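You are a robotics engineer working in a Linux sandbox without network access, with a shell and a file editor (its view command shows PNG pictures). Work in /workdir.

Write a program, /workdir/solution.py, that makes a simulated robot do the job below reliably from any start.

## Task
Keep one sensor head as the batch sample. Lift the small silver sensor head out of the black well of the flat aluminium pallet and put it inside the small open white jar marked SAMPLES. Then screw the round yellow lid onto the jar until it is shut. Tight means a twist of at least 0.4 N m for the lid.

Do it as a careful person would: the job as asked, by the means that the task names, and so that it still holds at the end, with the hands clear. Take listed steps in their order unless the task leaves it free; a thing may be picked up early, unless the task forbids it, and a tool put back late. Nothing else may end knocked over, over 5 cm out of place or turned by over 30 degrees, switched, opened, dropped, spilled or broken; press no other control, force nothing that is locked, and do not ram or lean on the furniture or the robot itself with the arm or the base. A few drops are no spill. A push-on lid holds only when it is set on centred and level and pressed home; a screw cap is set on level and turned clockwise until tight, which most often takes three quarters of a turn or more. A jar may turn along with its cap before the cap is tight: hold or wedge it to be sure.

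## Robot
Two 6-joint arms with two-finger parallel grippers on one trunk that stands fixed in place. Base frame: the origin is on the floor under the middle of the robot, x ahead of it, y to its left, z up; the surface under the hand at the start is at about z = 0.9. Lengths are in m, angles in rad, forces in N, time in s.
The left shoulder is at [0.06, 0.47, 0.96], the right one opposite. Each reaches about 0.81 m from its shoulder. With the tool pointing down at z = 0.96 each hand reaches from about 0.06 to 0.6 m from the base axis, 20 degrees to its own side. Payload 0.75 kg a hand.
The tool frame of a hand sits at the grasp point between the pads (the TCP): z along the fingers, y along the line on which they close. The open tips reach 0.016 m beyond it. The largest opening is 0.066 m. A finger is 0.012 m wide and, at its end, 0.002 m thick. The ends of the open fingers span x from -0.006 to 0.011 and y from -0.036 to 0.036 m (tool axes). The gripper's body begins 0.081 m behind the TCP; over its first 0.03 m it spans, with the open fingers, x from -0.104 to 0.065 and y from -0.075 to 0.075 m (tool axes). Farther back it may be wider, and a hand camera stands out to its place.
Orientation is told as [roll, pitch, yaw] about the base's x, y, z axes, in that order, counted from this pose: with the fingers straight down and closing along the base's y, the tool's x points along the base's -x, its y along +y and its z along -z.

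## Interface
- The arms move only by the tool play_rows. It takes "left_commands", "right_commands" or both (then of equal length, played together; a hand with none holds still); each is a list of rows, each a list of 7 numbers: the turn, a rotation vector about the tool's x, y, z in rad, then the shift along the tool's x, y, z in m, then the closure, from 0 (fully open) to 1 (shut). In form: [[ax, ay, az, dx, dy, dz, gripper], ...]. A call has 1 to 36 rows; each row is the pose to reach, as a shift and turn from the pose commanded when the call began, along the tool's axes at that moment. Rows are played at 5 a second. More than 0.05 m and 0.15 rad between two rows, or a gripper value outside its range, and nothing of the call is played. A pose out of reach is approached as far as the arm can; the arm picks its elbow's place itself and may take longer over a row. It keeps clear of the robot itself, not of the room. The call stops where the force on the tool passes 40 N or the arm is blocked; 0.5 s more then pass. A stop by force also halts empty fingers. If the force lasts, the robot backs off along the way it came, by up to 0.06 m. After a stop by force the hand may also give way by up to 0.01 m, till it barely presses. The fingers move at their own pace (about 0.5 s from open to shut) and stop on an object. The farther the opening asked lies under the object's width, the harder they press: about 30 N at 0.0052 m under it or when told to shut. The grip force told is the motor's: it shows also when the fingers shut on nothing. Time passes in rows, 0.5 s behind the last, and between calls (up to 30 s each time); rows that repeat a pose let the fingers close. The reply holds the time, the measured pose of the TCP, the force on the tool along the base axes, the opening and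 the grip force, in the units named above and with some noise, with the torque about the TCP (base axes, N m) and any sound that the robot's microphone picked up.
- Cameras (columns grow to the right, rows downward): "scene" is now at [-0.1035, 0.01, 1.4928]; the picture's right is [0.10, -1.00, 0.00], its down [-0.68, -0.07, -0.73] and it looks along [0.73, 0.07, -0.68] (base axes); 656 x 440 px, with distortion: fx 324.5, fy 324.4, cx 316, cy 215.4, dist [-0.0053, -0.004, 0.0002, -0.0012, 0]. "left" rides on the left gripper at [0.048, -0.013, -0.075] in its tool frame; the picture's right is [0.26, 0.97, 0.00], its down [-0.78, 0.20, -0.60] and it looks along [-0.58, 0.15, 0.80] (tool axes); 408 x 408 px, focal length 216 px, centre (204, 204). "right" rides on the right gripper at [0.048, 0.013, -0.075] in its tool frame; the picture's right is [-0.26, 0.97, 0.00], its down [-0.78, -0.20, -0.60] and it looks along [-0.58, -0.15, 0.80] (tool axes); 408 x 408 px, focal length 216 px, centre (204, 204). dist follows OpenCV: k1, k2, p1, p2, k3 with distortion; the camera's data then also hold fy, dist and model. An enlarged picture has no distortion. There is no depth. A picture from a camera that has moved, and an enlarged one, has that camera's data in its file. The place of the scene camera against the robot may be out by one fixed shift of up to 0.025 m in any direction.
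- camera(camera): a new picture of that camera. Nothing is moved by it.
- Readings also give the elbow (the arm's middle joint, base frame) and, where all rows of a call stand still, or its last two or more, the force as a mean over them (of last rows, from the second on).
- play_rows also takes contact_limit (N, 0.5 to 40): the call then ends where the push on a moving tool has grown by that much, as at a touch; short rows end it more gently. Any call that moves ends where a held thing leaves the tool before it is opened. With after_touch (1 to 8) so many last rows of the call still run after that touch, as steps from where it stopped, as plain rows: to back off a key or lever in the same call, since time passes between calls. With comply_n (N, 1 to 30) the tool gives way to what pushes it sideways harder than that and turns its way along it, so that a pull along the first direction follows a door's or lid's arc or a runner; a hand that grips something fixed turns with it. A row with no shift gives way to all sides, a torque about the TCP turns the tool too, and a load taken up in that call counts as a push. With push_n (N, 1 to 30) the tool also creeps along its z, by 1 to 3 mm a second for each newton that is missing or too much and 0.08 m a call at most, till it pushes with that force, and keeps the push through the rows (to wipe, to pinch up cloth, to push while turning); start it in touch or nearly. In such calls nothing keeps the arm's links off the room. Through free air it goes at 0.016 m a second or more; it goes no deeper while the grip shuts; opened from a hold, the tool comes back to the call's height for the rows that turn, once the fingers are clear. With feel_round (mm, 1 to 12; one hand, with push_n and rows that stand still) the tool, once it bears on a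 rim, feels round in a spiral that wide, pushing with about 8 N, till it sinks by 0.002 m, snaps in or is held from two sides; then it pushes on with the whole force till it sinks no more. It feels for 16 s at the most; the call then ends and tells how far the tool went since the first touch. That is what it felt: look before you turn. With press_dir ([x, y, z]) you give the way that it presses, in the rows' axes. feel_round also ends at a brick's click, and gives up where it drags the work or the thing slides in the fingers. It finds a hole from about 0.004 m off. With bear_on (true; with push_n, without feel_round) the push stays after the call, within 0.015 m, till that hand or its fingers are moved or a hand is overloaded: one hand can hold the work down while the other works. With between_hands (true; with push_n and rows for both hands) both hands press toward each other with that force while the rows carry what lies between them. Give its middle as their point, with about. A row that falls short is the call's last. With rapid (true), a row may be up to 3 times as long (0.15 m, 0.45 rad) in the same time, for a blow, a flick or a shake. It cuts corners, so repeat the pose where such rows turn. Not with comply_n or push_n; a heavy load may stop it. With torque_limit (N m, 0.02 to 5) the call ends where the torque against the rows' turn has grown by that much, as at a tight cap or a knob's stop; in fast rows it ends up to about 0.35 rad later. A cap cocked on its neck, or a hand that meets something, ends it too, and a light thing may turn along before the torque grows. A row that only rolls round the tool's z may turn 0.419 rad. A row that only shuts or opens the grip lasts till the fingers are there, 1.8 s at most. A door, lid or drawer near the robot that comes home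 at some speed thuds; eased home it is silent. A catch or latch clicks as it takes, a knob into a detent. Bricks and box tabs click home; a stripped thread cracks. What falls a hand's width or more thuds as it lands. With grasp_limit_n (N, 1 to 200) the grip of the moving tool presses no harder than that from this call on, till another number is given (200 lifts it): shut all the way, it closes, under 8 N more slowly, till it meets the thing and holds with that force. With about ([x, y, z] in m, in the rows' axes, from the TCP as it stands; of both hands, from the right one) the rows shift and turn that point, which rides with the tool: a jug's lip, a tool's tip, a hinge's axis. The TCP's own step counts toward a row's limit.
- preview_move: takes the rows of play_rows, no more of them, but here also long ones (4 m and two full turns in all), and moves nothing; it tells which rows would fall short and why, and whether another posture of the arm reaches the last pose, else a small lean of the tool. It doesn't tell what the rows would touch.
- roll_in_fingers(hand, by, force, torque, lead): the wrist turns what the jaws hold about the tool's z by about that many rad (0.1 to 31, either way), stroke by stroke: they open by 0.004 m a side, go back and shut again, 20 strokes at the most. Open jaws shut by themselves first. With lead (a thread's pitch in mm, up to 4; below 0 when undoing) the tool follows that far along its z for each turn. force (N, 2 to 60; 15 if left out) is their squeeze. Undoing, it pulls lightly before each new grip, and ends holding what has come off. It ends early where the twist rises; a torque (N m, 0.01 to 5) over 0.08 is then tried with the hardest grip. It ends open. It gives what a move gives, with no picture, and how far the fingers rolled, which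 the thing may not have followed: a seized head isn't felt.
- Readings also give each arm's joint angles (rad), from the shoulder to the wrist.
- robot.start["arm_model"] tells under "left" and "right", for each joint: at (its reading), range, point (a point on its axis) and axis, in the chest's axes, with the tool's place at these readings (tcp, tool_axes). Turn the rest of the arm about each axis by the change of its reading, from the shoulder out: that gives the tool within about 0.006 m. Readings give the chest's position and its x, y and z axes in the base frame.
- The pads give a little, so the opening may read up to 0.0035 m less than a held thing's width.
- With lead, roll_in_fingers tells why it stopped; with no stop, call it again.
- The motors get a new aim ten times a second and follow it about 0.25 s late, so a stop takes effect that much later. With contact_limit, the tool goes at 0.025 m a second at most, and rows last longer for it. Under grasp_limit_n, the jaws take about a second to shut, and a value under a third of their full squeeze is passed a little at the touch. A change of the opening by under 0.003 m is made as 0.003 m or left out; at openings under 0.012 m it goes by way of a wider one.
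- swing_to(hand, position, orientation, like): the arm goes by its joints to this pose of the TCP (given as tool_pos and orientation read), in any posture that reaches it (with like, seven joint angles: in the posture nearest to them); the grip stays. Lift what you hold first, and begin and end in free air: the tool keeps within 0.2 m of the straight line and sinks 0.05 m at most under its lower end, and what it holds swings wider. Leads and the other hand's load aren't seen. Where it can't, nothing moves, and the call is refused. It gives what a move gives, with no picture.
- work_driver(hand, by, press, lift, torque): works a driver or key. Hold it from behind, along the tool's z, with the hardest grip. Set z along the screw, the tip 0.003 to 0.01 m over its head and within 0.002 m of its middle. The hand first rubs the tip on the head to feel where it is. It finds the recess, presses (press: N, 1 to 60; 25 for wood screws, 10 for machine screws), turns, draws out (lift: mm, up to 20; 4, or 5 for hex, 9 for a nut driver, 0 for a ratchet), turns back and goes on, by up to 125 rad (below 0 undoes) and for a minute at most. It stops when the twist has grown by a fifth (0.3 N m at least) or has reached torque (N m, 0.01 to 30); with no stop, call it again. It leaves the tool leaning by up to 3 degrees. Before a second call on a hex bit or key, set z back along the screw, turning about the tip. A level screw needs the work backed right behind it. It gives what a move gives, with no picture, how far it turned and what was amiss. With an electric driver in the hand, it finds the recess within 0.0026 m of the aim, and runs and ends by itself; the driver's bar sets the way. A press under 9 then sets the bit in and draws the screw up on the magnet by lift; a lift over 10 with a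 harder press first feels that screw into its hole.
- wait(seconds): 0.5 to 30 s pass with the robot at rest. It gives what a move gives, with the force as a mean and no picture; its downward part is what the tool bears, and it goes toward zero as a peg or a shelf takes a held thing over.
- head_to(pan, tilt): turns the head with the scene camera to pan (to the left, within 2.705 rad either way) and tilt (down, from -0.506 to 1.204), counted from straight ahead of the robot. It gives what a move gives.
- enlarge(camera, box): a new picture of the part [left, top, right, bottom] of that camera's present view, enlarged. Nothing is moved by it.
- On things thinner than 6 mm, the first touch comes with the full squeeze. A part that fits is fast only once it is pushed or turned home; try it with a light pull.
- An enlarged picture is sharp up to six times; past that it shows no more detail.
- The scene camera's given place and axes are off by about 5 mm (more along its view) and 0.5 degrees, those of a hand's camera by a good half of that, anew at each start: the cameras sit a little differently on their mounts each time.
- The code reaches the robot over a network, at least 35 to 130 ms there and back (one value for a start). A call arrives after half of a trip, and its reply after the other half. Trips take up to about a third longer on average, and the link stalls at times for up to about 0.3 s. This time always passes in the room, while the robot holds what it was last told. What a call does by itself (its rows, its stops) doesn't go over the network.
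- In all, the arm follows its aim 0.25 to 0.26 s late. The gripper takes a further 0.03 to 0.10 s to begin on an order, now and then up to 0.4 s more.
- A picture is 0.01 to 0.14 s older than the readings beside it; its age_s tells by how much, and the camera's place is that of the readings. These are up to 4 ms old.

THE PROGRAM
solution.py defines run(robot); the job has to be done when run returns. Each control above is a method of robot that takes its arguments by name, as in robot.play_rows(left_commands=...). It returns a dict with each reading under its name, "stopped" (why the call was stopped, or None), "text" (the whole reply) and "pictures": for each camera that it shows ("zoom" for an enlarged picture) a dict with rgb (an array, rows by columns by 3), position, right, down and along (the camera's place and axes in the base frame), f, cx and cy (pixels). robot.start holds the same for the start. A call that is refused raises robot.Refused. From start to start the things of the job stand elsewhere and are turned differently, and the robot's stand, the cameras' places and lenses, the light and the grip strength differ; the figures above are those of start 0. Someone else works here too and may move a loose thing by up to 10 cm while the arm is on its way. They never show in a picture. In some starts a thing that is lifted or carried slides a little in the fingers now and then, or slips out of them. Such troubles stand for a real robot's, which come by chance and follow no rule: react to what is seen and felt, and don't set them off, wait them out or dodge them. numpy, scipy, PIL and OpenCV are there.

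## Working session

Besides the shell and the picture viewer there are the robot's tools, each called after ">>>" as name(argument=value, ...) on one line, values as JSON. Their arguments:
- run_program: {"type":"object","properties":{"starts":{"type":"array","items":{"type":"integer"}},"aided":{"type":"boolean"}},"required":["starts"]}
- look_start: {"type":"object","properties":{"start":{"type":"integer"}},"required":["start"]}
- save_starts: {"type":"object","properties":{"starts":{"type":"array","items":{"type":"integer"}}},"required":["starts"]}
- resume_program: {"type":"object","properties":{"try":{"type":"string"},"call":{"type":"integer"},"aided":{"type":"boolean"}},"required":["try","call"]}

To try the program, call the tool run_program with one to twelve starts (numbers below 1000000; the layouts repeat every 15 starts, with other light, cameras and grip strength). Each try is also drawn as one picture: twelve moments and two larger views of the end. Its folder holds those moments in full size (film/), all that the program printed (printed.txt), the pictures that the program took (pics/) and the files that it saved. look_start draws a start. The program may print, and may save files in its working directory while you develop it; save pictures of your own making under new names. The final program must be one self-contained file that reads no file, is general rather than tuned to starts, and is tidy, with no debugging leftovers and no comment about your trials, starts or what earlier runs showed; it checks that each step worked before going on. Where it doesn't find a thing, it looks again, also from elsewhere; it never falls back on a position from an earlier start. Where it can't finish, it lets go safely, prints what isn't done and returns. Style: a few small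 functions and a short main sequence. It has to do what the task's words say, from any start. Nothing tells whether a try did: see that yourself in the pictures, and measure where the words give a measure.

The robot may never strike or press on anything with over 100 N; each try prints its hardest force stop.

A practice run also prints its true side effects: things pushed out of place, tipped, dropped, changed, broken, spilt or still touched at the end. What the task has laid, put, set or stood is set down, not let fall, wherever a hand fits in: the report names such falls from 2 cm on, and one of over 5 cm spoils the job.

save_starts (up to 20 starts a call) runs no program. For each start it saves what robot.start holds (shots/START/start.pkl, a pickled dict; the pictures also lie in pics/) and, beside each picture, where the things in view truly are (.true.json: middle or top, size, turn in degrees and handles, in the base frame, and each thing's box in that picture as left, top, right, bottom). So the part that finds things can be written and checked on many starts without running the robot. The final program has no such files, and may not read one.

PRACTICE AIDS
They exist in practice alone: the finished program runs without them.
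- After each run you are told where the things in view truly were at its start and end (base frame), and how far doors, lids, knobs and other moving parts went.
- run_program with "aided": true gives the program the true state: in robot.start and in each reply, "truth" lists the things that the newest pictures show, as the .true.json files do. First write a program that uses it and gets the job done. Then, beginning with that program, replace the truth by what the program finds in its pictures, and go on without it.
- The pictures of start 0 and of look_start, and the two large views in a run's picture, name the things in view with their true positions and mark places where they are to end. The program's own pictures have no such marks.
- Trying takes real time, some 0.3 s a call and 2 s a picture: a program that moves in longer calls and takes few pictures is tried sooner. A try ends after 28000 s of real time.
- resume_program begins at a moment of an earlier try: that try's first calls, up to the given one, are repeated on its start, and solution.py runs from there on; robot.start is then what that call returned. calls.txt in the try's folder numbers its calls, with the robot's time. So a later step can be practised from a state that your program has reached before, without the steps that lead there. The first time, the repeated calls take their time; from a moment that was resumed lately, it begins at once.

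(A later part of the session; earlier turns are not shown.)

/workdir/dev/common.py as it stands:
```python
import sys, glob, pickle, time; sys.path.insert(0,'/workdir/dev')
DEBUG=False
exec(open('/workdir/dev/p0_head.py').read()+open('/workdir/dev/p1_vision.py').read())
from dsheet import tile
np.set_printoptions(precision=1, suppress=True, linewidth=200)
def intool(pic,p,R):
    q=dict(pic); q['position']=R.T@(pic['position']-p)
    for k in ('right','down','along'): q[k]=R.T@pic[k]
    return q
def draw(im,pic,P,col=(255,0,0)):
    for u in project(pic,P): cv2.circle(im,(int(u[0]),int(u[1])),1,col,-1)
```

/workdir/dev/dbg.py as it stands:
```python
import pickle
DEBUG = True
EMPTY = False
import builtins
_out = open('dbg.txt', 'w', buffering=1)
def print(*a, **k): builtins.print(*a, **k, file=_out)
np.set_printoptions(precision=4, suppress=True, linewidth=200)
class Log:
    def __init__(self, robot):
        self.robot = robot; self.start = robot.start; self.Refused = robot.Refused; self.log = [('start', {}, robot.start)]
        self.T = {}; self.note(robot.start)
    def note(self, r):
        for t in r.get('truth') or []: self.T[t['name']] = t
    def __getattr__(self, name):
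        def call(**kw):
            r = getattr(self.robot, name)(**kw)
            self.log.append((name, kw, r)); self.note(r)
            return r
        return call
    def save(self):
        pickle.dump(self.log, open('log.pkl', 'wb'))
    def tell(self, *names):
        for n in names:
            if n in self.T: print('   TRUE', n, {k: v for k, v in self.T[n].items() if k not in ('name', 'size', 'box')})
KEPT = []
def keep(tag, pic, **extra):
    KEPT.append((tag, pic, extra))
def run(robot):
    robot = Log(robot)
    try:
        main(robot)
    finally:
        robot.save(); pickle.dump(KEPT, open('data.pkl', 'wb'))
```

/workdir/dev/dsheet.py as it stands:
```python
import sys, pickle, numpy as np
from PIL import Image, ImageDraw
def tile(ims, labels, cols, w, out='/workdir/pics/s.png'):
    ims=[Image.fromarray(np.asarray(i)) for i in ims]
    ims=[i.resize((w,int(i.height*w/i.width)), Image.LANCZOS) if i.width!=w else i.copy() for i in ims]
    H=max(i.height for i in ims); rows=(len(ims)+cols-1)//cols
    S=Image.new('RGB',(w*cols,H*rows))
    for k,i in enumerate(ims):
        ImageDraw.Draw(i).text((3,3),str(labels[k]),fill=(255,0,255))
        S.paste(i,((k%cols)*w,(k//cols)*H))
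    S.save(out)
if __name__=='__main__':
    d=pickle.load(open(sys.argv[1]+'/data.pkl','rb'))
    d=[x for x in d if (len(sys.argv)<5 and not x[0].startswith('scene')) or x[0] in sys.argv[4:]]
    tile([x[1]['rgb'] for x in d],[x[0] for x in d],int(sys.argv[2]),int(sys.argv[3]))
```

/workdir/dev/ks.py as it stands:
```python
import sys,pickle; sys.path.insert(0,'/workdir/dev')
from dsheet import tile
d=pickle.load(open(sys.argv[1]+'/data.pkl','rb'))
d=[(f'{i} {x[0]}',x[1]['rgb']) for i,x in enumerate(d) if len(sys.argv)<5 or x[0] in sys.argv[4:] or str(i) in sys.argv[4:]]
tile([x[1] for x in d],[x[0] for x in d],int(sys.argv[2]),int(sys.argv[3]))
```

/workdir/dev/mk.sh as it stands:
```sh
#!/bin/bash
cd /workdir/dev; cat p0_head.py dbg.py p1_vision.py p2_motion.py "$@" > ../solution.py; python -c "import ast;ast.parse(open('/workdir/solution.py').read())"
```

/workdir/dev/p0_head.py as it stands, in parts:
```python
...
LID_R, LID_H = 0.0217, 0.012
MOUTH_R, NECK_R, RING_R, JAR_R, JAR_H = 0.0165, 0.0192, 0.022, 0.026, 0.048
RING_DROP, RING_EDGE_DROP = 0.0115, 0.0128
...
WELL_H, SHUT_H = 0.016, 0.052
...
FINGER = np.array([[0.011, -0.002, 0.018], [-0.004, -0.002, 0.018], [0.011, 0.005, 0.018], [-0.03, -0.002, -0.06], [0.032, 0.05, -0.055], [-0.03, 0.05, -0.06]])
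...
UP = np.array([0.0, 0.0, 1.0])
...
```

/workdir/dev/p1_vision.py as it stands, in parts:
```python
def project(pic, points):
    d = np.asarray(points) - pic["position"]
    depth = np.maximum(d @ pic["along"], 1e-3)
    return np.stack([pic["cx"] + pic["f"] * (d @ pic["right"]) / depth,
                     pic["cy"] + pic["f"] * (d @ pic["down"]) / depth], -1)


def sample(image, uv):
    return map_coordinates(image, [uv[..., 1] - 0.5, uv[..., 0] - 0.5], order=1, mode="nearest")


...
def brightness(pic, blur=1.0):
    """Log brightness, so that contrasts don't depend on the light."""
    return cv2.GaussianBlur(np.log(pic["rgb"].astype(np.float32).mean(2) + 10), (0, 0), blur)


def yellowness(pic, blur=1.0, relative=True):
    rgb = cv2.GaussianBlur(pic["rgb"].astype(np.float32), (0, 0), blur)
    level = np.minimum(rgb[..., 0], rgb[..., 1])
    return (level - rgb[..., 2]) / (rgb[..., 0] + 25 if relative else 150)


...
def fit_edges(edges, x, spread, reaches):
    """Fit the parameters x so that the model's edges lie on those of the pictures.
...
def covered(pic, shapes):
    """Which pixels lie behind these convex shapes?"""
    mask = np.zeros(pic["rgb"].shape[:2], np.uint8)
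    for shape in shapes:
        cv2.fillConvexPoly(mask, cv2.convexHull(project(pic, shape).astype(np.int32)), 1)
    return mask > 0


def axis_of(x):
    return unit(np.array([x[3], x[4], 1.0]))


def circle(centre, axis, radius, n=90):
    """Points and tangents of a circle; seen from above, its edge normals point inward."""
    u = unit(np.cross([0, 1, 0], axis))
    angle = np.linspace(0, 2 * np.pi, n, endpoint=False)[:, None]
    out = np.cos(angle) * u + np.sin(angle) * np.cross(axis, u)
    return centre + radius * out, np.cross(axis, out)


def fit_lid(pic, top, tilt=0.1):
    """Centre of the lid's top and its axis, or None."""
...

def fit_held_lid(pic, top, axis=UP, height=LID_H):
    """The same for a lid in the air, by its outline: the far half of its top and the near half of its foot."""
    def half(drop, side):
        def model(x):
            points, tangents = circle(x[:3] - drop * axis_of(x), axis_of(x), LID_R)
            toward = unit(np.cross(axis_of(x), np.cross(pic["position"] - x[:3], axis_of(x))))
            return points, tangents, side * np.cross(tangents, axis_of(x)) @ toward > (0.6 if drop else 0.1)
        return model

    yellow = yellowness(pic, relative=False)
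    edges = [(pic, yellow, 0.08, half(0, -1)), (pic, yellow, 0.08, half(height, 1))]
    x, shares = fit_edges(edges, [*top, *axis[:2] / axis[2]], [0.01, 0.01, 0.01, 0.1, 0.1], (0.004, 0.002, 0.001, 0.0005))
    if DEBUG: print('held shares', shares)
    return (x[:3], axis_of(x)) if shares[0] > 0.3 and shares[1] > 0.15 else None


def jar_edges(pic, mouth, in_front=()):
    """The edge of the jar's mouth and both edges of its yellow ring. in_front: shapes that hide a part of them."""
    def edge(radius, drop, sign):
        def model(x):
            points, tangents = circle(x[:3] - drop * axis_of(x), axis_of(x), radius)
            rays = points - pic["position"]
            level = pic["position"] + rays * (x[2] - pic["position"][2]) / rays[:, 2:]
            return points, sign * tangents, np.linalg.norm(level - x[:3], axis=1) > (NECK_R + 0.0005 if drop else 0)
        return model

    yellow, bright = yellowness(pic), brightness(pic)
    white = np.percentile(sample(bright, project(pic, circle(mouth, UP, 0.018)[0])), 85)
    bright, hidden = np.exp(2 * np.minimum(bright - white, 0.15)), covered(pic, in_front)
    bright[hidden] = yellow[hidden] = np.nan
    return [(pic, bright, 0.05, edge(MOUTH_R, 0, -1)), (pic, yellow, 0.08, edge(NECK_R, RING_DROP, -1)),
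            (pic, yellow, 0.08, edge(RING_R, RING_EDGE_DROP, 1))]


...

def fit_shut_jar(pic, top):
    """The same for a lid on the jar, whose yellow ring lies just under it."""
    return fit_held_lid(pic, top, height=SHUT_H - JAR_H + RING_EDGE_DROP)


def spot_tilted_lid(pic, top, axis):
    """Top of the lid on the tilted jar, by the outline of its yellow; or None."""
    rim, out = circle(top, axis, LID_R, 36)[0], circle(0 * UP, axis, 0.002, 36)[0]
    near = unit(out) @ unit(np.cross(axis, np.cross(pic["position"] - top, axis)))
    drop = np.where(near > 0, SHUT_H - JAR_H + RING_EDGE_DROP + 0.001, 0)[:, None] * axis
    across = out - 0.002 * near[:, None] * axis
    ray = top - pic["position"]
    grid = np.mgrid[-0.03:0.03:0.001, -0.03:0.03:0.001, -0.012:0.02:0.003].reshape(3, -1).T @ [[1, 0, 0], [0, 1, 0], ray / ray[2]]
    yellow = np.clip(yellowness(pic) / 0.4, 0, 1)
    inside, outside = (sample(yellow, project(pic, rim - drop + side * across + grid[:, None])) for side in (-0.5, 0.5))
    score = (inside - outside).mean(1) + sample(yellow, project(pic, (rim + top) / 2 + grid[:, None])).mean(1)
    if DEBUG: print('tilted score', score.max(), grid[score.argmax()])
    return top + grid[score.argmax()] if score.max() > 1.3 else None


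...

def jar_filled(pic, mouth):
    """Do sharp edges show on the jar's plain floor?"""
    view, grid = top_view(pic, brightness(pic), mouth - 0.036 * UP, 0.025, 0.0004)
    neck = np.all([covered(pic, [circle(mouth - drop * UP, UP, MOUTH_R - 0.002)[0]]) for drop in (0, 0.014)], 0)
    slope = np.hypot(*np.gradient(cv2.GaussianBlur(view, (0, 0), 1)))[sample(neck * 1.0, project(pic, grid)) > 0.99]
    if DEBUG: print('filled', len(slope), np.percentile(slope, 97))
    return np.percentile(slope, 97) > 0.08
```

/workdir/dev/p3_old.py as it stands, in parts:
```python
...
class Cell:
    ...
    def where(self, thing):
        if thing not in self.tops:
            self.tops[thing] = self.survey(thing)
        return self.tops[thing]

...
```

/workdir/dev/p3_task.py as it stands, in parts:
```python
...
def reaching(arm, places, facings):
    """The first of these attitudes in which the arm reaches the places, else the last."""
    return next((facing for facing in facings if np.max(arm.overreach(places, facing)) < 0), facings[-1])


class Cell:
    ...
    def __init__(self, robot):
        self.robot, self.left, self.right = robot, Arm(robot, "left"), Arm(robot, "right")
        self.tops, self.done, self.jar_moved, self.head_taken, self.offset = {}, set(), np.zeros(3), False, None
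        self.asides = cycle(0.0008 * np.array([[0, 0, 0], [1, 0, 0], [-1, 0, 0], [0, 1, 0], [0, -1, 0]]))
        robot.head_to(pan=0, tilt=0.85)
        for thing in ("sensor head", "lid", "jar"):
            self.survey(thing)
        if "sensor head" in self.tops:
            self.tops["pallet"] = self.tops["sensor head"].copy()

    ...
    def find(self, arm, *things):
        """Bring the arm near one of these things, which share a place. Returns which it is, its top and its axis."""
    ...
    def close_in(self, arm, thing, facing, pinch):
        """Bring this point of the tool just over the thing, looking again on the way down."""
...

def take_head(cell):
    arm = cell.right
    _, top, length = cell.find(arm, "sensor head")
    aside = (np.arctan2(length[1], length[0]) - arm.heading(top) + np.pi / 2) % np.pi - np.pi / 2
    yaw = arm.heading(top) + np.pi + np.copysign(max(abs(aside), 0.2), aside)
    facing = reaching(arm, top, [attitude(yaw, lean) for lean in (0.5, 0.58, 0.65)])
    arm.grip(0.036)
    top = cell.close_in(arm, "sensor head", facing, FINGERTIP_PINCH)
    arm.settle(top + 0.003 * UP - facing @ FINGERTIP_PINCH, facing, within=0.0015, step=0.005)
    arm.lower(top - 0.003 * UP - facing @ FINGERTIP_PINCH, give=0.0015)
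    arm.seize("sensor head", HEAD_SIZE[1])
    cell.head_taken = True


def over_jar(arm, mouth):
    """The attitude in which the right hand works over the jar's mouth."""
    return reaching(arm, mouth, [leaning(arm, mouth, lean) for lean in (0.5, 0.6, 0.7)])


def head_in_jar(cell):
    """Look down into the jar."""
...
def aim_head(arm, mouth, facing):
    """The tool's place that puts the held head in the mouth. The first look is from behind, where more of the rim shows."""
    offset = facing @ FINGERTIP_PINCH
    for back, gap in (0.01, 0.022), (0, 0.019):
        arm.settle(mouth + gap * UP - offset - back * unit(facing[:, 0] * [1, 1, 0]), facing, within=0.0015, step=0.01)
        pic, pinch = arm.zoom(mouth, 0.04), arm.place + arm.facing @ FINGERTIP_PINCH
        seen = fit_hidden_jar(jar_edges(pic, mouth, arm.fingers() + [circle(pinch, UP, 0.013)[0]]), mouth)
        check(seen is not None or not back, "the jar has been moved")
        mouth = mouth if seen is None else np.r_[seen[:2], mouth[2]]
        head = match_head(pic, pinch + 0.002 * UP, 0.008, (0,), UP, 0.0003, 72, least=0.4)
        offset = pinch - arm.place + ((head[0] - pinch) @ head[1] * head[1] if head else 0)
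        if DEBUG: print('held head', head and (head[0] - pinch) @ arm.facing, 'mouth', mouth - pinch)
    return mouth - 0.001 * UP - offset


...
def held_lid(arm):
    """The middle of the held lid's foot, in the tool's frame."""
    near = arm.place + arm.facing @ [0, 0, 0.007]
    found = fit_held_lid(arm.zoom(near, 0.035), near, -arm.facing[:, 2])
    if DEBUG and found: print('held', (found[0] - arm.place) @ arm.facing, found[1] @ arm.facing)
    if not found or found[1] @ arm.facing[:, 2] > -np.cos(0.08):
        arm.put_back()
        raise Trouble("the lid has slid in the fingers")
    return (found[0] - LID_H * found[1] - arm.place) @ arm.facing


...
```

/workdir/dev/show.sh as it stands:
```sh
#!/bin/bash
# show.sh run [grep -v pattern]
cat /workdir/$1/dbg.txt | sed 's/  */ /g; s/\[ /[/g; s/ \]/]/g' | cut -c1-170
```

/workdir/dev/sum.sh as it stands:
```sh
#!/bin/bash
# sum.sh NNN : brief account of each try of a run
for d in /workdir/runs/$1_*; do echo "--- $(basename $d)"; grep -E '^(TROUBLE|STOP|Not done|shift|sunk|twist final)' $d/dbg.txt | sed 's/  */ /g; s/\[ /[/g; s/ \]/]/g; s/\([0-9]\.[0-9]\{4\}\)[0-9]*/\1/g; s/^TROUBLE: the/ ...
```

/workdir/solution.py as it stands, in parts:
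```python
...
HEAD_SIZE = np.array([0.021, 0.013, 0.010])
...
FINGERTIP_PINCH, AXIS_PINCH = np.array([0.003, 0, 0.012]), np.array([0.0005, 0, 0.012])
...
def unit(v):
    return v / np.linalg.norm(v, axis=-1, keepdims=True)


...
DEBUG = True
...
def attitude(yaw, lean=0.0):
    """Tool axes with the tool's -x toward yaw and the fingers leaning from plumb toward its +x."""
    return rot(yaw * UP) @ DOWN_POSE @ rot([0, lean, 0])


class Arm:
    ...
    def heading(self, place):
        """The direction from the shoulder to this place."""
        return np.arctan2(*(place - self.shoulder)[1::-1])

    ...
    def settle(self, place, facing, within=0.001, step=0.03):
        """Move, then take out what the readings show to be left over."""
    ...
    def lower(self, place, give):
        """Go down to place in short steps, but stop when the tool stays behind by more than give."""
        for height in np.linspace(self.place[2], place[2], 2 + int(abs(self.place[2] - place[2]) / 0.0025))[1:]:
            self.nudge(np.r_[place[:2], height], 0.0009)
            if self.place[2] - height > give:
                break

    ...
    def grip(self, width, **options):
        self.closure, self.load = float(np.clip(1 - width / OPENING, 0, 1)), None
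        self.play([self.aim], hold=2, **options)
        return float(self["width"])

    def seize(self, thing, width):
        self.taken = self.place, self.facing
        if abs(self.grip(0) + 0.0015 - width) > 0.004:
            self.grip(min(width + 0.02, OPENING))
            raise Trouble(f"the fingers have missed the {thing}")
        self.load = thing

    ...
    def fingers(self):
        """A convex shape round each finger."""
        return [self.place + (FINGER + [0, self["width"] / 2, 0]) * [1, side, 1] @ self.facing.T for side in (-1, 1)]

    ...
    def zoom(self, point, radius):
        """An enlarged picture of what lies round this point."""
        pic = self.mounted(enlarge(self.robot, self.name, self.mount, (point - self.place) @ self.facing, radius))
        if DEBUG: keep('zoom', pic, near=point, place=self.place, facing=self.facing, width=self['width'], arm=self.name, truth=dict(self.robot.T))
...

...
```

```bash
cd /workdir; python dev/ks.py runs/024_start33 4 350 64 65 66 67; cat > dev/an21.py <<'E'
import sys,pickle,re; sys.path.insert(0,'/workdir/dev')
from common import *
import common
S=[]
_fe=fit_edges
def fe(*a):
    r=_fe(*a); S.append(r[1]); return r
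common.fit_edges=fe
for run in sorted(sum([glob.glob('runs/%s_*'%a) for a in sys.argv[1:]],[])):
    d=pickle.load(open(run+'/data.pkl','rb')); out=[]
    for i,x in enumerate(d):
        if x[0]!='zoom' or x[2]['width']<0.06: continue
        pic,e=x[1],x[2]; T=e['truth']
        if 'lid' not in T or abs(T['lid']['centre'][2]-0.947)>0.003 or T['lid']['tilt']>3 or abs(e['near'][2]-0.952)>0.015: continue
        f=fit_shut_jar(pic,e['near']); s=S[-1]; g=fit_lid(pic,e['near']); s2=S[-1]
        out.append(f"{e['arm'][0]} h{1000*(e['place'][2]-e['near'][2]):.0f} {s[0]:.2f} {s[1]:.2f} " + (f"{1000*(f[0]-e['near'])}" if f else 'None'))
    print(run[5:], *out[:12], sep=' | ')
E
python dev/an21.py 024 | sed 's/  */ /g' | cut -c1-520
```

```text
024_start32
024_start33 | l h59 0.47 0.29 [ 1.9 -6.1 -8.5] | l h102 0.47 0.30 [-1.3 1. 1.1] | l h48 0.47 0.29 [-0.5 -1.2 -1. ] | l h25 0.47 0.30 [-0.1 -0.3 -0.2] | l h63 0.47 0.30 [ 2.5 -7.4 -11.1] | l h85 0.47 0.30 [-1.3 0.2 0.6] | l h52 0.47 0.17 [-1.5 -0.5 -0.5] | l h23 0.47 0.13 None | l h22 0.47 0.13 None | l h58 0.47 0.29 [ 2. -7.7 -10.9] | l h89 0.47 0.29 [-1.3 0.5 0.6] | l h48 0.48 0.17 [-1.4 -0.5 -0.8]
024_start36 | l h66 0.48 0.30 [ 0.3 -3.4 -4.8] | l h99 0.28 0.28 None | l h94 0.47 0.29 [ 2.3 -5. -9.9] | l h52 0.47 0.30 [-1.3 -0.3 -0.1] | l h25 0.47 0.30 [ 0. 0.6 -0.1] | r h57 0.47 0.30 [ -0.3 10.3 -12.9] | r h86 0.41 0.29 [1.8 2.1 1.7] | r h50 0.47 0.17 [0.1 0.9 0.4] | r h26 0.47 0.17 [-1. 0.2 -0.5] | r h69 0.47 0.30 [ 0.2 4.4 -4. ]
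024_start37 | l h75 0.47 0.29 [-0.3 -2.8 -3.8] | l h97 0.36 0.21 [8.3 1.7 4.1] | l h51 0.47 0.29 [-1. 1.2 -0.5] | l h25 0.48 0.30 [-0.1 -0. -0.2] | l h71 0.47 0.30 [ 0.6 -4.7 -5.8]
024_start38 | l h62 0.47 0.29 [ 0.4 -5.1 -7.5] | l h100 0.47 0.30 [-0.2 -1.9 -1.5] | l h52 0.47 0.29 [-1. 0.6 -0.1] | l h26 0.48 0.30 [-0.4 -0.2 -0.4] | l h63 0.47 0.30 [ 0.5 -6.6 -9.8]
024_start39 | l h77 0.47 0.29 [-0.5 -3.9 -6. ] | l h101 0.30 0.00 None | l h95 0.47 0.30 [ 0.4 -0.5 0.6] | l h52 0.48 0.30 [-0.9 0.5 -0.8] | l h26 0.47 0.29 [-0.2 0.5 -0.3] | r h60 0.47 0.29 [ -0.6 5.8 -10.2] | r h84 0.47 0.30 [ 0.3 -0.1 -0.1] | r h49 0.48 0.16 [-3.5 0.5 -0.8] | r h25 0.47 0.16 [-0.3 -0.4 -0.2] | r h58 0.47 0.30 [ 0.9 6.7 -8.5]
024_start40 | l h72 0.48 0.30 [ 0.9 -2.3 -1.6] | l h101 0.47 0.29 [1.7 3.7 3.7] | l h53 0.47 0.30 [-0.1 -1.2 -0.5] | l h24 0.47 0.29 [ 0.1 0.4 -0.4] | l h77 0.47 0.30 [ 1. -5. -5.]
024_start41 | l h62 0.47 0.30 [ 1.1 -6.5 -10.4] | l h99 0.47 0.28 [ 3.1 -3.9 1.5] | l h51 0.47 0.29 [-0.1 2.4 0.5] | l h26 0.48 0.30 [-0. 0.3 -0.7] | l h64 0.47 0.29 [ 1. -8.8 -13.7]
```

View /workdir/pics/s.png

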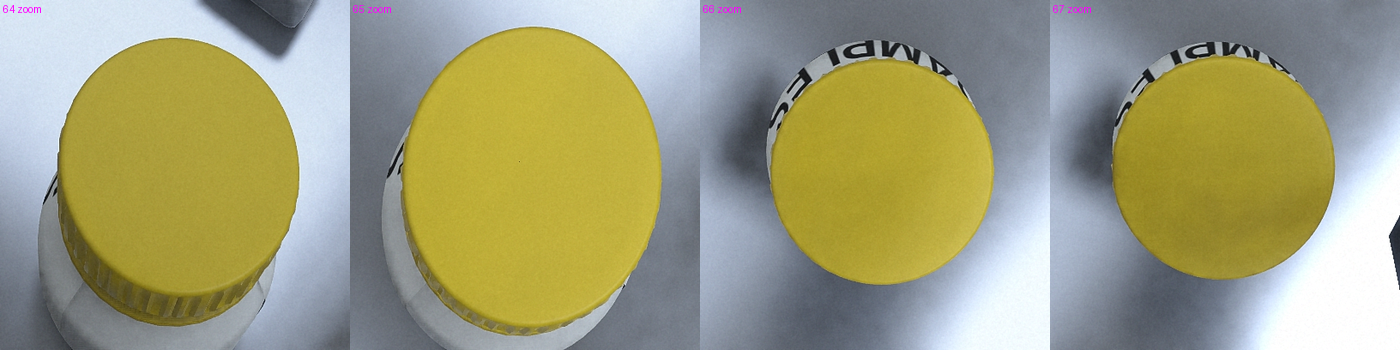

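```bash
cd /workdir; cat > dev/an22.py <<'E'
import sys,pickle,re; sys.path.insert(0,'/workdir/dev')
from common import *
def new(pic, top, axis=UP, height=LID_H, in_front=()):
    def outline(x):
        points, tangents = circle(x[:3], axis_of(x), LID_R)
        side_shows = np.sum(np.cross(tangents, axis_of(x)) * (pic["position"] - points), axis=1) > 0
        return points - np.outer(side_shows, height * axis_of(x)), tangents, True
    yellow = np.where(covered(pic, in_front), np.nan, yellowness(pic, relative=False))
    x, (share,) = fit_edges([(pic, yellow, 0.08, outline)], [*top, *axis[:2] / axis[2]], [0.01, 0.01, 0.01, 0.1, 0.1], (0.004, 0.002, 0.001, 0.0005))
    return x[:3], axis_of(x), share
for run in sorted(sum([glob.glob('runs/%s_*'%a) for a in sys.argv[1:]],[])):
    d=pickle.load(open(run+'/data.pkl','rb')); out=[]
    for i,x in enumerate(d):
        if x[0]!='zoom': continue
        pic,e=x[1],x[2]; T=e['truth']; rel=(e['near']-e['place'])@e['facing']
        if np.allclose(rel,[0,0,0.007],atol=1e-6):
            shapes=[e['place']+((FINGER+[0,e['width']/2,0])*[1,s,1])@e['facing'].T for s in (-1,1)]
            f=fit_held_lid(pic,e['near'],-e['facing'][:,2]); g=new(pic,e['near'],-e['facing'][:,2],LID_H,shapes)
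            ft=lambda f:(f[0]-LID_H*f[1]-e['place'])@e['facing']*1000
            out.append(f"HELD {f and ft(f)} {ft(g)} ax {f and f[1]@e['facing'][:,:2]*100} {g[1]@e['facing'][:,:2]*100} {g[2]:.2f}")
        if e['width']<0.06 or 'lid' not in T or abs(T['lid']['centre'][2]-0.947)>0.003 or T['lid']['tilt']>3 or abs(e['near'][2]-0.952)>0.015: continue
        f=fit_shut_jar(pic,e['near']); g=new(pic,e['near'],UP,SHUT_H - JAR_H + RING_EDGE_DROP)
        out.append(f"{g[2]:.2f} " + (f"{1000*(g[0]-f[0])}" if f else 'None'))
    print(run[5:], *out[:12], sep=' | ')
E
python dev/an22.py 023 024 | sed 's/  */ /g; s/\[ /[/g' | cut -c1-420
```

```text
023_start17 | HELD [-0.3 -0. 23. ] [-0.1 -0. 22.7] ax [1.8 -1.8] [0.4 -1.1] 0.67 | 1.00 [-0. -0.2 -0. ] | 0.01 None | 0.99 [-0.2 0. 0.3] | 0.99 [-0.1 0.1 0.1] | 0.99 [0.1 -0.5 -0.1] | 0.96 [0. 0. 0.1]
023_start19 | HELD [-0.1 -0.3 22.5] [-0. -0.3 22.3] ax [3. -0.4] [2.1 0.6] 0.64 | 1.00 [-0. -0. 0.] | 1.00 [-0. 0. 0.1] | 1.00 [-0. 0.1 0.1] | 1.00 [0.1 -0.2 -0. ] | 0.98 [-0. 0.1 0.2]
023_start30 | HELD [0.3 0.1 17.7] [0.3 0.1 17.7] ax [-1.3 0.5] [-1.3 0.6] 0.64 | 1.00 [-0. -0.2 -0. ] | 1.00 [-0. -0.1 -0. ] | 1.00 [0. -0.2 -0.1] | 1.00 [0.2 -0.4 -0.1] | 0.98 [0. 0. 0.1]
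023_start32
023_start33
023_start35 | HELD [0.8 -0.2 18.9] [0.9 -0.2 18.7] ax [-3.5 -1.6] [-4.5 -1. ] 0.67 | 1.00 [-0. -0.1 0. ] | 0.99 [-0.5 0.6 1. ] | 1.00 [-0.1 0. 0. ] | 1.00 [0.1 -0.2 -0.1] | 0.99 [0. 0.1 0.2]
024_start32
024_start33 | HELD [0.8 -0. 19.8] [0.8 -0. 19.7] ax [-0.8 -0.8] [-1.4 -0.4] 0.64 | 1.00 [0. -0.2 0. ] | 1.00 [0. -0.1 -0.1] | 1.00 [0. -0.3 -0.1] | 0.99 [0.1 -0.1 -0. ] | 0.98 [-0. 0. 0.2] | 0.99 [0. 0.2 0.2] | 0.99 [0.5 0. 0.3] | 0.99 None | 0.99 None | 0.98 [-0. 0. 0.2] | 0.97 [-0. -0. -0.]
024_start36 | HELD [-0.2 -0. 18.5] [-0.1 0. 18.4] ax [-1.3 -0.1] [-1.6 0.5] 0.64 | 1.00 [0. -0.2 -0.1] | 0.99 None | 0.98 [-0.1 0.3 0.3] | 1.00 [0. 0. 0.] | 1.00 [0.1 -0. 0. ] | 0.97 [-0. -0.1 0.2] | 0.93 [0.1 -0.7 0.8] | 1.00 [-0. 0.2 0.1] | 1.00 [0.2 0.3 0.3] | 0.96 [-0. -0. 0.1]
024_start37 | HELD [0.8 0.3 17.2] [1. 0.3 16.9] ax [-2.3 -0.9] [-3.6 -0.3] 0.66 | 1.00 [-0. 0. 0.1] | 0.89 [-0.1 -0. 0.1] | 1.00 [-0.1 0. 0. ] | 1.00 [0. 0. -0.] | 0.96 [0. 0.1 0.2]
024_start38 | HELD [-0.1 -0.1 17.7] [-0.1 -0.1 17.8] ax [-0.9 -0.6] [-0.5 0.2] 0.63 | 1.00 [-0. -0. 0.1] | 0.99 [-0.1 0.1 0.2] | 1.00 [0.1 -0.3 -0.2] | 1.00 [0.1 -0.3 -0.1] | 0.99 [-0. 0.1 0.1]
024_start39 | HELD [1.1 -0. 19. ] [1.2 -0. 18.8] ax [-1.1 -1.6] [-2. -1.4] 0.63 | HELD [0.4 -0. 19.2] [0.5 -0. 19. ] ax [2.8 -1.9] [1.8 -1.2] 0.64 | 1.00 [-0.1 -0. 0.1] | 0.67 None | 0.99 [0. -0.1 -0.1] | 0.99 [0. -0.1 -0. ] | 1.00 [0.1 -0.2 -0. ] | 0.96 [-0. -0.2 0.2] | 0.99 [0.1 -0.3 0.4] | 1.00 [0.3 -0. 0.3] | 1.00 [0.3 0.4 0.3] | 0.99 [0. -0. 0.2]
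024_start40 | HELD [0.4 0.2 18.8] [0.6 0.2 18.6] ax [-1.1 -1.1] [-1.8 -0.8] 0.67 | HELD [0.4 0.1 18.8] [0.5 0.1 18.7] ax [-1.8 -0.7] [-2.6 -0.9] 0.67 | 1.00 [0. -0.3 -0.1] | 1.00 [0.1 -0.2 -0.1] | 0.99 [0.2 -0.5 -0.2] | 0.93 [0.3 -0.5 -0.1] | 0.99 [-0. 0.2 0.2]
024_start41 | HELD [0.8 0.1 20. ] [0.9 0.1 19.8] ax [-0.8 1.2] [-1.4 1.2] 0.64 | 0.99 [-0. -0.2 -0. ] | 0.97 [-0.3 0.2 0.6] | 1.00 [0.2 -0.5 -0.4] | 0.99 [0.3 -0.6 -0.1] | 0.98 [0. 0.1 0.2]
```

```bash
cd /workdir; python - <<'E'
s=open('dev/p1_vision.py').read()
a=s.index('def fit_held_lid('); b=s.index('def jar_edges(')
s=s[:a]+'''def fit_raised_lid(pic, top, axis=UP, height=SHUT_H - JAR_H + RING_EDGE_DROP, in_front=()):
    """The same for a lid off the table, by its outline. On the jar, the jar's yellow ring adds to its height."""
    def outline(x):
        points, tangents = circle(x[:3], axis_of(x), LID_R)
        side_shows = np.sum(np.cross(tangents, axis_of(x)) * (pic["position"] - points), axis=1) > 0
        return points - np.outer(side_shows, height * axis_of(x)), tangents, True

    edges = [(pic, np.where(covered(pic, in_front), np.nan, yellowness(pic, relative=False)), 0.08, outline)]
    x, (share,) = fit_edges(edges, [*top, *axis[:2] / axis[2]], [0.01, 0.01, 0.01, 0.1, 0.1], (0.004, 0.002, 0.001, 0.0005))
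    if DEBUG: print('outline share', share)
    return (x[:3], axis_of(x)) if share > (0.5 if in_front else 0.8) else None


'''+s[b:]
a=s.index('def fit_shut_jar('); b=s.index('def spot_tilted_lid(')
s=s[:a]+s[b:]
s=s.replace('''def jar_filled(''','''def beside_wall(pic, top, length):
    """Does the well's dark floor end close to one side of the head?"""
    sides = sample(brightness(pic, 4), project(pic, top + np.outer([-0.025, 0.025], np.cross(UP, length))))
    if DEBUG: print('sides', sides)
    return abs(sides[0] - sides[1]) > 0.5


def jar_filled(''')
open('dev/p1_vision.py','w').write(s)
s=open('dev/p3_task.py').read()
s=s.replace('fit_shut_jar','fit_raised_lid').replace('fit_held_lid(arm.zoom(near, 0.035), near, -arm.facing[:, 2])','fit_raised_lid(arm.zoom(near, 0.035), near, -arm.facing[:, 2], LID_H, arm.fingers())')
a=s.index('def take_head('); b=s.index('def over_jar(')
s=s[:a]+'''def take_head(cell):
    """Take the head by its sides, or by its ends where a wall is in the way. After a miss, try the other way."""
    arm = cell.right
    _, top, length = cell.find(arm, "sensor head")
    by_ends = beside_wall(arm.zoom(top, 0.035), top, length) != cell.head_missed
    width = HEAD_SIZE[0 if by_ends else 1]
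    aside = (np.arctan2(length[1], length[0]) - arm.heading(top) + (0 if by_ends else np.pi / 2)) % np.pi - np.pi / 2
    yaw = arm.heading(top) + np.pi + np.copysign(max(abs(aside), 0.2), aside)
    facing = reaching(arm, top, [attitude(yaw, lean) for lean in (0.5, 0.58, 0.65)])
    arm.grip(width + 0.023)
    top = cell.close_in(arm, "sensor head", facing, FINGERTIP_PINCH)
    arm.grip(width + 0.01)
    arm.settle(top + 0.003 * UP - facing @ FINGERTIP_PINCH, facing, within=0.0015, step=0.005)
    arm.lower(top - 0.003 * UP - facing @ FINGERTIP_PINCH, give=0.0015)
    cell.head_missed = not cell.head_missed
    arm.seize("sensor head", width)
    cell.head_taken, cell.head_missed = True, False


'''+s[b:]
s=s.replace('''        self.tops, self.done, self.jar_moved, self.head_taken, self.offset = {}, set(), np.zeros(3), False, None
''','''        self.tops, self.done, self.jar_moved, self.offset = {}, set(), np.zeros(3), None
        self.head_taken = self.head_missed = False
''')
s=s.replace('''    offset = facing @ FINGERTIP_PINCH
    for back, gap in (0.01, 0.022), (0, 0.019):
        arm.settle(mouth + gap * UP - offset - back * unit(facing[:, 0] * [1, 1, 0]), facing''','''    offset, ahead = facing @ FINGERTIP_PINCH, unit(facing[:, 0] * [1, 1, 0])
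    for back, gap in (0.01, 0.022), (0, 0.019):
        arm.settle(mouth + gap * UP - offset - back * ahead, facing''').replace("((head[0] - pinch) @ head[1] * head[1] if head else 0)","((head[0] - pinch) @ ahead * ahead if head else 0)")
open('dev/p3_task.py','w').write(s)
E
dev/mk.sh p3_task.py; grep -n 'fit_held_lid' solution.py
```

```text
(no output)
```

>>> resume_program(try="024_start32", call=29, aided=true)

```text
start 32: the program crashed; ended at 25 s after 0 calls; force stops 0; side effects: part was dragged, not carried; picture: runs/025_start32/film.png
truly, at the start (base frame, m): sensor head middle [0.47, -0.04, 0.921], turned -90.0 degrees; sample jar middle [0.321, 0.133, 0.924], turned -148.0 degrees; lid middle [0.41, 0.2, 0.906], turned -90.0 degrees; red emergency stop button middle [0.548, 0.345, 0.965], slid to 0.0 (shut 0.0, open 0.006); blue reset button middle [0.553, 0.425, 0.95], slid to -0.0 (shut 0.0, open 0.003); main switch middle [0.607, 0.335, 0.954], turned to 90.0 degrees (shut 0.0, open 90.0); conveyor switch middle [0.607, 0.395, 0.954], turned to 0.0 degrees (shut 0.0, open 70.0); transfer switch middle [0.607, 0.455, 0.954], turned to 0.0 degrees (shut 0.0, open 70.0); white gauge button middle [0.553, 0.525, 0.95], slid to -0.0 (shut 0.0, open 0.003); conveyor pallet middle [0.47, -0.04, 0.912], turned -90.0 degrees; glue dose dial middle [0.607, 0.515, 0.954], turned to 55.0 degrees (shut 0.0, open 110.0); cure time dial middle [0.72, 0.18, 1.019], turned to 0.0 degrees (shut 0.0, open 110.0); green glue button middle [0.553, 0.575, 0.95], slid to -0.0 (shut 0.0, open 0.003)
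truly, at the end (base frame, m): sensor head middle [0.51, -0.03, 0.921], turned -86.0 degrees; sample jar middle [0.321, 0.133, 0.924], turned -148.0 degrees; conveyor pallet middle [0.47, -0.04, 0.912], turned -90.0 degrees; top right drawer middle [0.427, 0.032, 0.748], slid to 0.0 (shut 0.0, open 0.36); lid middle [0.41, 0.2, 0.906], turned -90.0 degrees; purple start button middle [0.72, 0.09, 1.015], slid to -0.0 (shut 0.0, open 0.003); curing drawer middle [0.71, 0.135, 0.927], slid to 0.0 (shut 0.0, open 0.115); red emergency stop button middle [0.548, 0.345, 0.965], slid to 0.0 (shut 0.0, open 0.006); cure time dial middle [0.72, 0.18, 1.019], turned to 0.0 degrees (shut 0.0, open 110.0); blue reset button middle [0.553, 0.425, 0.95], slid to -0.0 (shut 0.0, open 0.003); bench scale middle [0.8, -0.13, 0.909], turned -90.0 degrees; black camera button middle [0.553, 0.475, 0.95], slid to -0.0 (shut 0.0, open 0.003); main switch middle [0.607, 0.335, 0.954], turned to 90.0 degrees (shut 0.0, open 90.0); conveyor switch middle [0.607, 0.395, 0.954], turned to 0.0 degrees (shut 0.0, open 70.0); transfer switch middle [0.607, 0.455, 0.954], turned to 0.0 degrees (shut 0.0, open 70.0); middle right drawer middle [0.42, 0.032, 0.583], slid to 0.0 (shut 0.0, open 0.36)
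truly, parts that move: red emergency stop button slides from 0 (shut) to 6 (open) mm: 0 at the start, 0 to 0 on the way, 0 at the end; blue reset button slides from 0 (shut) to 3 (open) mm: -0 at the start, -0 to -0 on the way, -0 at the end; main switch turns from 0 (shut) to 90 (open) degrees: 90 at the start, 90 to 90 on the way, 90 at the end; conveyor switch turns from 0 (shut) to 70 (open) degrees: 0 at the start, 0 to 0 on the way, 0 at the end; transfer switch turns from 0 (shut) to 70 (open) degrees: 0 at the start, 0 to 0 on the way, 0 at the end; white gauge button slides from 0 (shut) to 3 (open) mm: -0 at the start, -0 to -0 on the way, -0 at the end; glue dose dial turns from 0 (shut) to 110 (open) degrees: 55 at the start, 55 to 55 on the way, 55 at the end; cure time dial turns from 0 (shut) to 110 (open) degrees: 0 at the start, 0 to 0 on the way, 0 at the end
Traceback (most recent call last):
  File "solution.py", line 71, in run
    main(robot)
    ~~~~^^^^^^^
  File "solution.py", line 1056, in main
    cell = Cell(robot)
  File "solution.py", line 645, in __init__
    self.robot, self.left, self.right = robot, Arm(robot, "left"), Arm(robot, "right")
                                               ~~~^^^^^^^^^^^^^^^
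  File "solution.py", line 398, in __init__
    self.mount = in_frame(robot.start["pictures"][name], self.place, self.facing)
                          ~~~~~~~~~~~~~~~~~~~~~~~^^^^^^
KeyError: 'left'
```

```bash
cd /workdir; python - <<'E'
s=open('dev/dbg.py').read()
s=s.replace("        self.T = {}; self.note(robot.start)\n","""        self.T = {}; self.note(robot.start)
        for c in ('left', 'right'):
            if c not in self.start['pictures']: self.start['pictures'][c] = robot.camera(camera=c)['pictures'][c]
""")
open('dev/dbg.py','w').write(s)
E
dev/mk.sh p3_task.py
```

```text
(no output)
```

>>> resume_program(try="024_start32", call=32, aided=true)

```text
start 32: the program ran to its end; ended at 291 s after 203 calls; force stops 0; side effects: none; picture: runs/026_start32/film.png
truly, at the start (base frame, m): sensor head middle [0.47, -0.04, 0.921], turned -90.0 degrees; sample jar middle [0.321, 0.133, 0.924], turned -148.0 degrees; lid middle [0.41, 0.2, 0.906], turned -90.0 degrees; red emergency stop button middle [0.548, 0.345, 0.965], slid to 0.0 (shut 0.0, open 0.006); blue reset button middle [0.553, 0.425, 0.95], slid to -0.0 (shut 0.0, open 0.003); main switch middle [0.607, 0.335, 0.954], turned to 90.0 degrees (shut 0.0, open 90.0); conveyor switch middle [0.607, 0.395, 0.954], turned to 0.0 degrees (shut 0.0, open 70.0); transfer switch middle [0.607, 0.455, 0.954], turned to 0.0 degrees (shut 0.0, open 70.0); white gauge button middle [0.553, 0.525, 0.95], slid to -0.0 (shut 0.0, open 0.003); conveyor pallet middle [0.47, -0.04, 0.912], turned -90.0 degrees; glue dose dial middle [0.607, 0.515, 0.954], turned to 55.0 degrees (shut 0.0, open 110.0); cure time dial middle [0.72, 0.18, 1.019], turned to 0.0 degrees (shut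 0.0, open 110.0); green glue button middle [0.553, 0.575, 0.95], slid to -0.0 (shut 0.0, open 0.003)
truly, at the end (base frame, m): sample jar middle [0.324, 0.137, 0.924], turned -164.0 degrees; lid middle [0.324, 0.137, 0.946], turned 56.0 degrees; red emergency stop button middle [0.548, 0.345, 0.965], slid to 0.0 (shut 0.0, open 0.006); blue reset button middle [0.553, 0.425, 0.95], slid to -0.0 (shut 0.0, open 0.003); black camera button middle [0.553, 0.475, 0.95], slid to -0.0 (shut 0.0, open 0.003); main switch middle [0.607, 0.335, 0.954], turned to 90.0 degrees (shut 0.0, open 90.0); conveyor switch middle [0.607, 0.395, 0.954], turned to 0.0 degrees (shut 0.0, open 70.0); transfer switch middle [0.607, 0.455, 0.954], turned to 0.0 degrees (shut 0.0, open 70.0); green glue button middle [0.553, 0.575, 0.95], slid to -0.0 (shut 0.0, open 0.003); glue dose dial middle [0.607, 0.515, 0.954], turned to 55.0 degrees (shut 0.0, open 110.0)
truly, parts that move: red emergency stop button slides from 0 (shut) to 6 (open) mm: 0 at the start, 0 to 0 on the way, 0 at the end; blue reset button slides from 0 (shut) to 3 (open) mm: -0 at the start, -0 to -0 on the way, -0 at the end; main switch turns from 0 (shut) to 90 (open) degrees: 90 at the start, 90 to 90 on the way, 90 at the end; conveyor switch turns from 0 (shut) to 70 (open) degrees: 0 at the start, 0 to 0 on the way, 0 at the end; transfer switch turns from 0 (shut) to 70 (open) degrees: 0 at the start, 0 to 0 on the way, 0 at the end; white gauge button slides from 0 (shut) to 3 (open) mm: -0 at the start, -0 to -0 on the way, -0 at the end; glue dose dial turns from 0 (shut) to 110 (open) degrees: 55 at the start, 55 to 55 on the way, 55 at the end; cure time dial turns from 0 (shut) to 110 (open) degrees: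 0 at the start, 0 to 0 on the way, 0 at the end
```

```bash
cd /workdir; dev/sum.sh 026; dev/show.sh runs/026_start32 | grep -v -E '^ (mv|nd)' | sed -n '/== bag_head/,/== shut_jar/p' | cut -c1-140; python dev/ks.py runs/026_start32 5 300 10 11 12 13 14 15 16 17 18 19 20 21 22 23 24
```

```text
--- 026_start32
sunk 0.0043|twist final 0.92 lag 0.065
== bag_head 13
jar score 1.0
jar shares [1. 0.42 0.56]
sight right jar [0.3265 0.1281 0.9531] axis [0.0887 -0.0457 0.995] rel [0.0133 0.0739 -0.0516]
overreach right jar -0.0198
head score 0.93 [0.0038 -0.0024 0.026]
head score 0.88 [-0.0006 -0.0003 0.]
sight right sensor head [0.5177 -0.0336 0.9311] axis [-0. -1. 0.] rel [0.0347 0.0705 -0.0621]
sides [4.3044 5.3994]
head score 0.68 [-0.0005 -0.0068 -0.016]
sight right sensor head [0.5172 -0.0404 0.9151] axis [-0. -1. 0.] rel [0.0894 -0.0037 -0.0732]
head score 0.79 [-0.0057 0.0066 0.]
sight right sensor head [0.5115 -0.0338 0.9151] axis [-0. -1. 0.] rel [0.004 0.0064 -0.0452]
head score 0.68 [-0.0009 -0.0018 0.]
sight right sensor head [0.5106 -0.0356 0.9151] axis [-0. -1. 0.] rel [0.0082 -0.002 -0.0217]
head score 0.77 [0.0003 -0.0009 0.]
sight right sensor head [0.5109 -0.0365 0.9151] axis [-0. -1. 0.] rel [0.0106 -0.0007 -0.0215]
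jar score 1.0
jar shares [1. 0.44 0.58]
sight right jar [0.3277 0.1288 0.9547] axis [0.0026 0.0014 1.] rel [0.006 0.0836 -0.0649]
jar shares [1. 0.46 0.57]
sight right jar [0.3294 0.1288 0.9552] axis [0.008 0.0007 1.] rel [0.0074 0.0621 -0.0202]
hidden jar shares [0.33 0. 0.14]
head score 0.82 [-0. -0.0017 0.]
held head [-0. 0.0001 -0.0026] mouth [-0.004 0.0099 -0.0215]
hidden jar shares [0.19 0. 0.16]
head score 0.72 [-0. -0.0017 0.]
held head [-0. 0.0001 -0.0026] mouth [-0.0011 -0.0028 -0.0194]
 TRUE sensor head {'centre': [0.322, 0.133, 0.949], 'yaw': 1.0, 'tilt': 5, 'foot_top_z': [0.943, 0.955]}
 TRUE sample jar {'centre': [0.321, 0.133, 0.924], 'yaw': -148.0, 'tilt': 0, 'foot_top_z': [0.9, 0.948]}
jar shares [1. 0.1 0.58]
sight right jar [0.3269 0.1279 0.956] axis [0.0089 0.0002 1.] rel [-0.0021 0.0087 -0.0463]
filled 5213 0.28229907
== shut_jar 69
```

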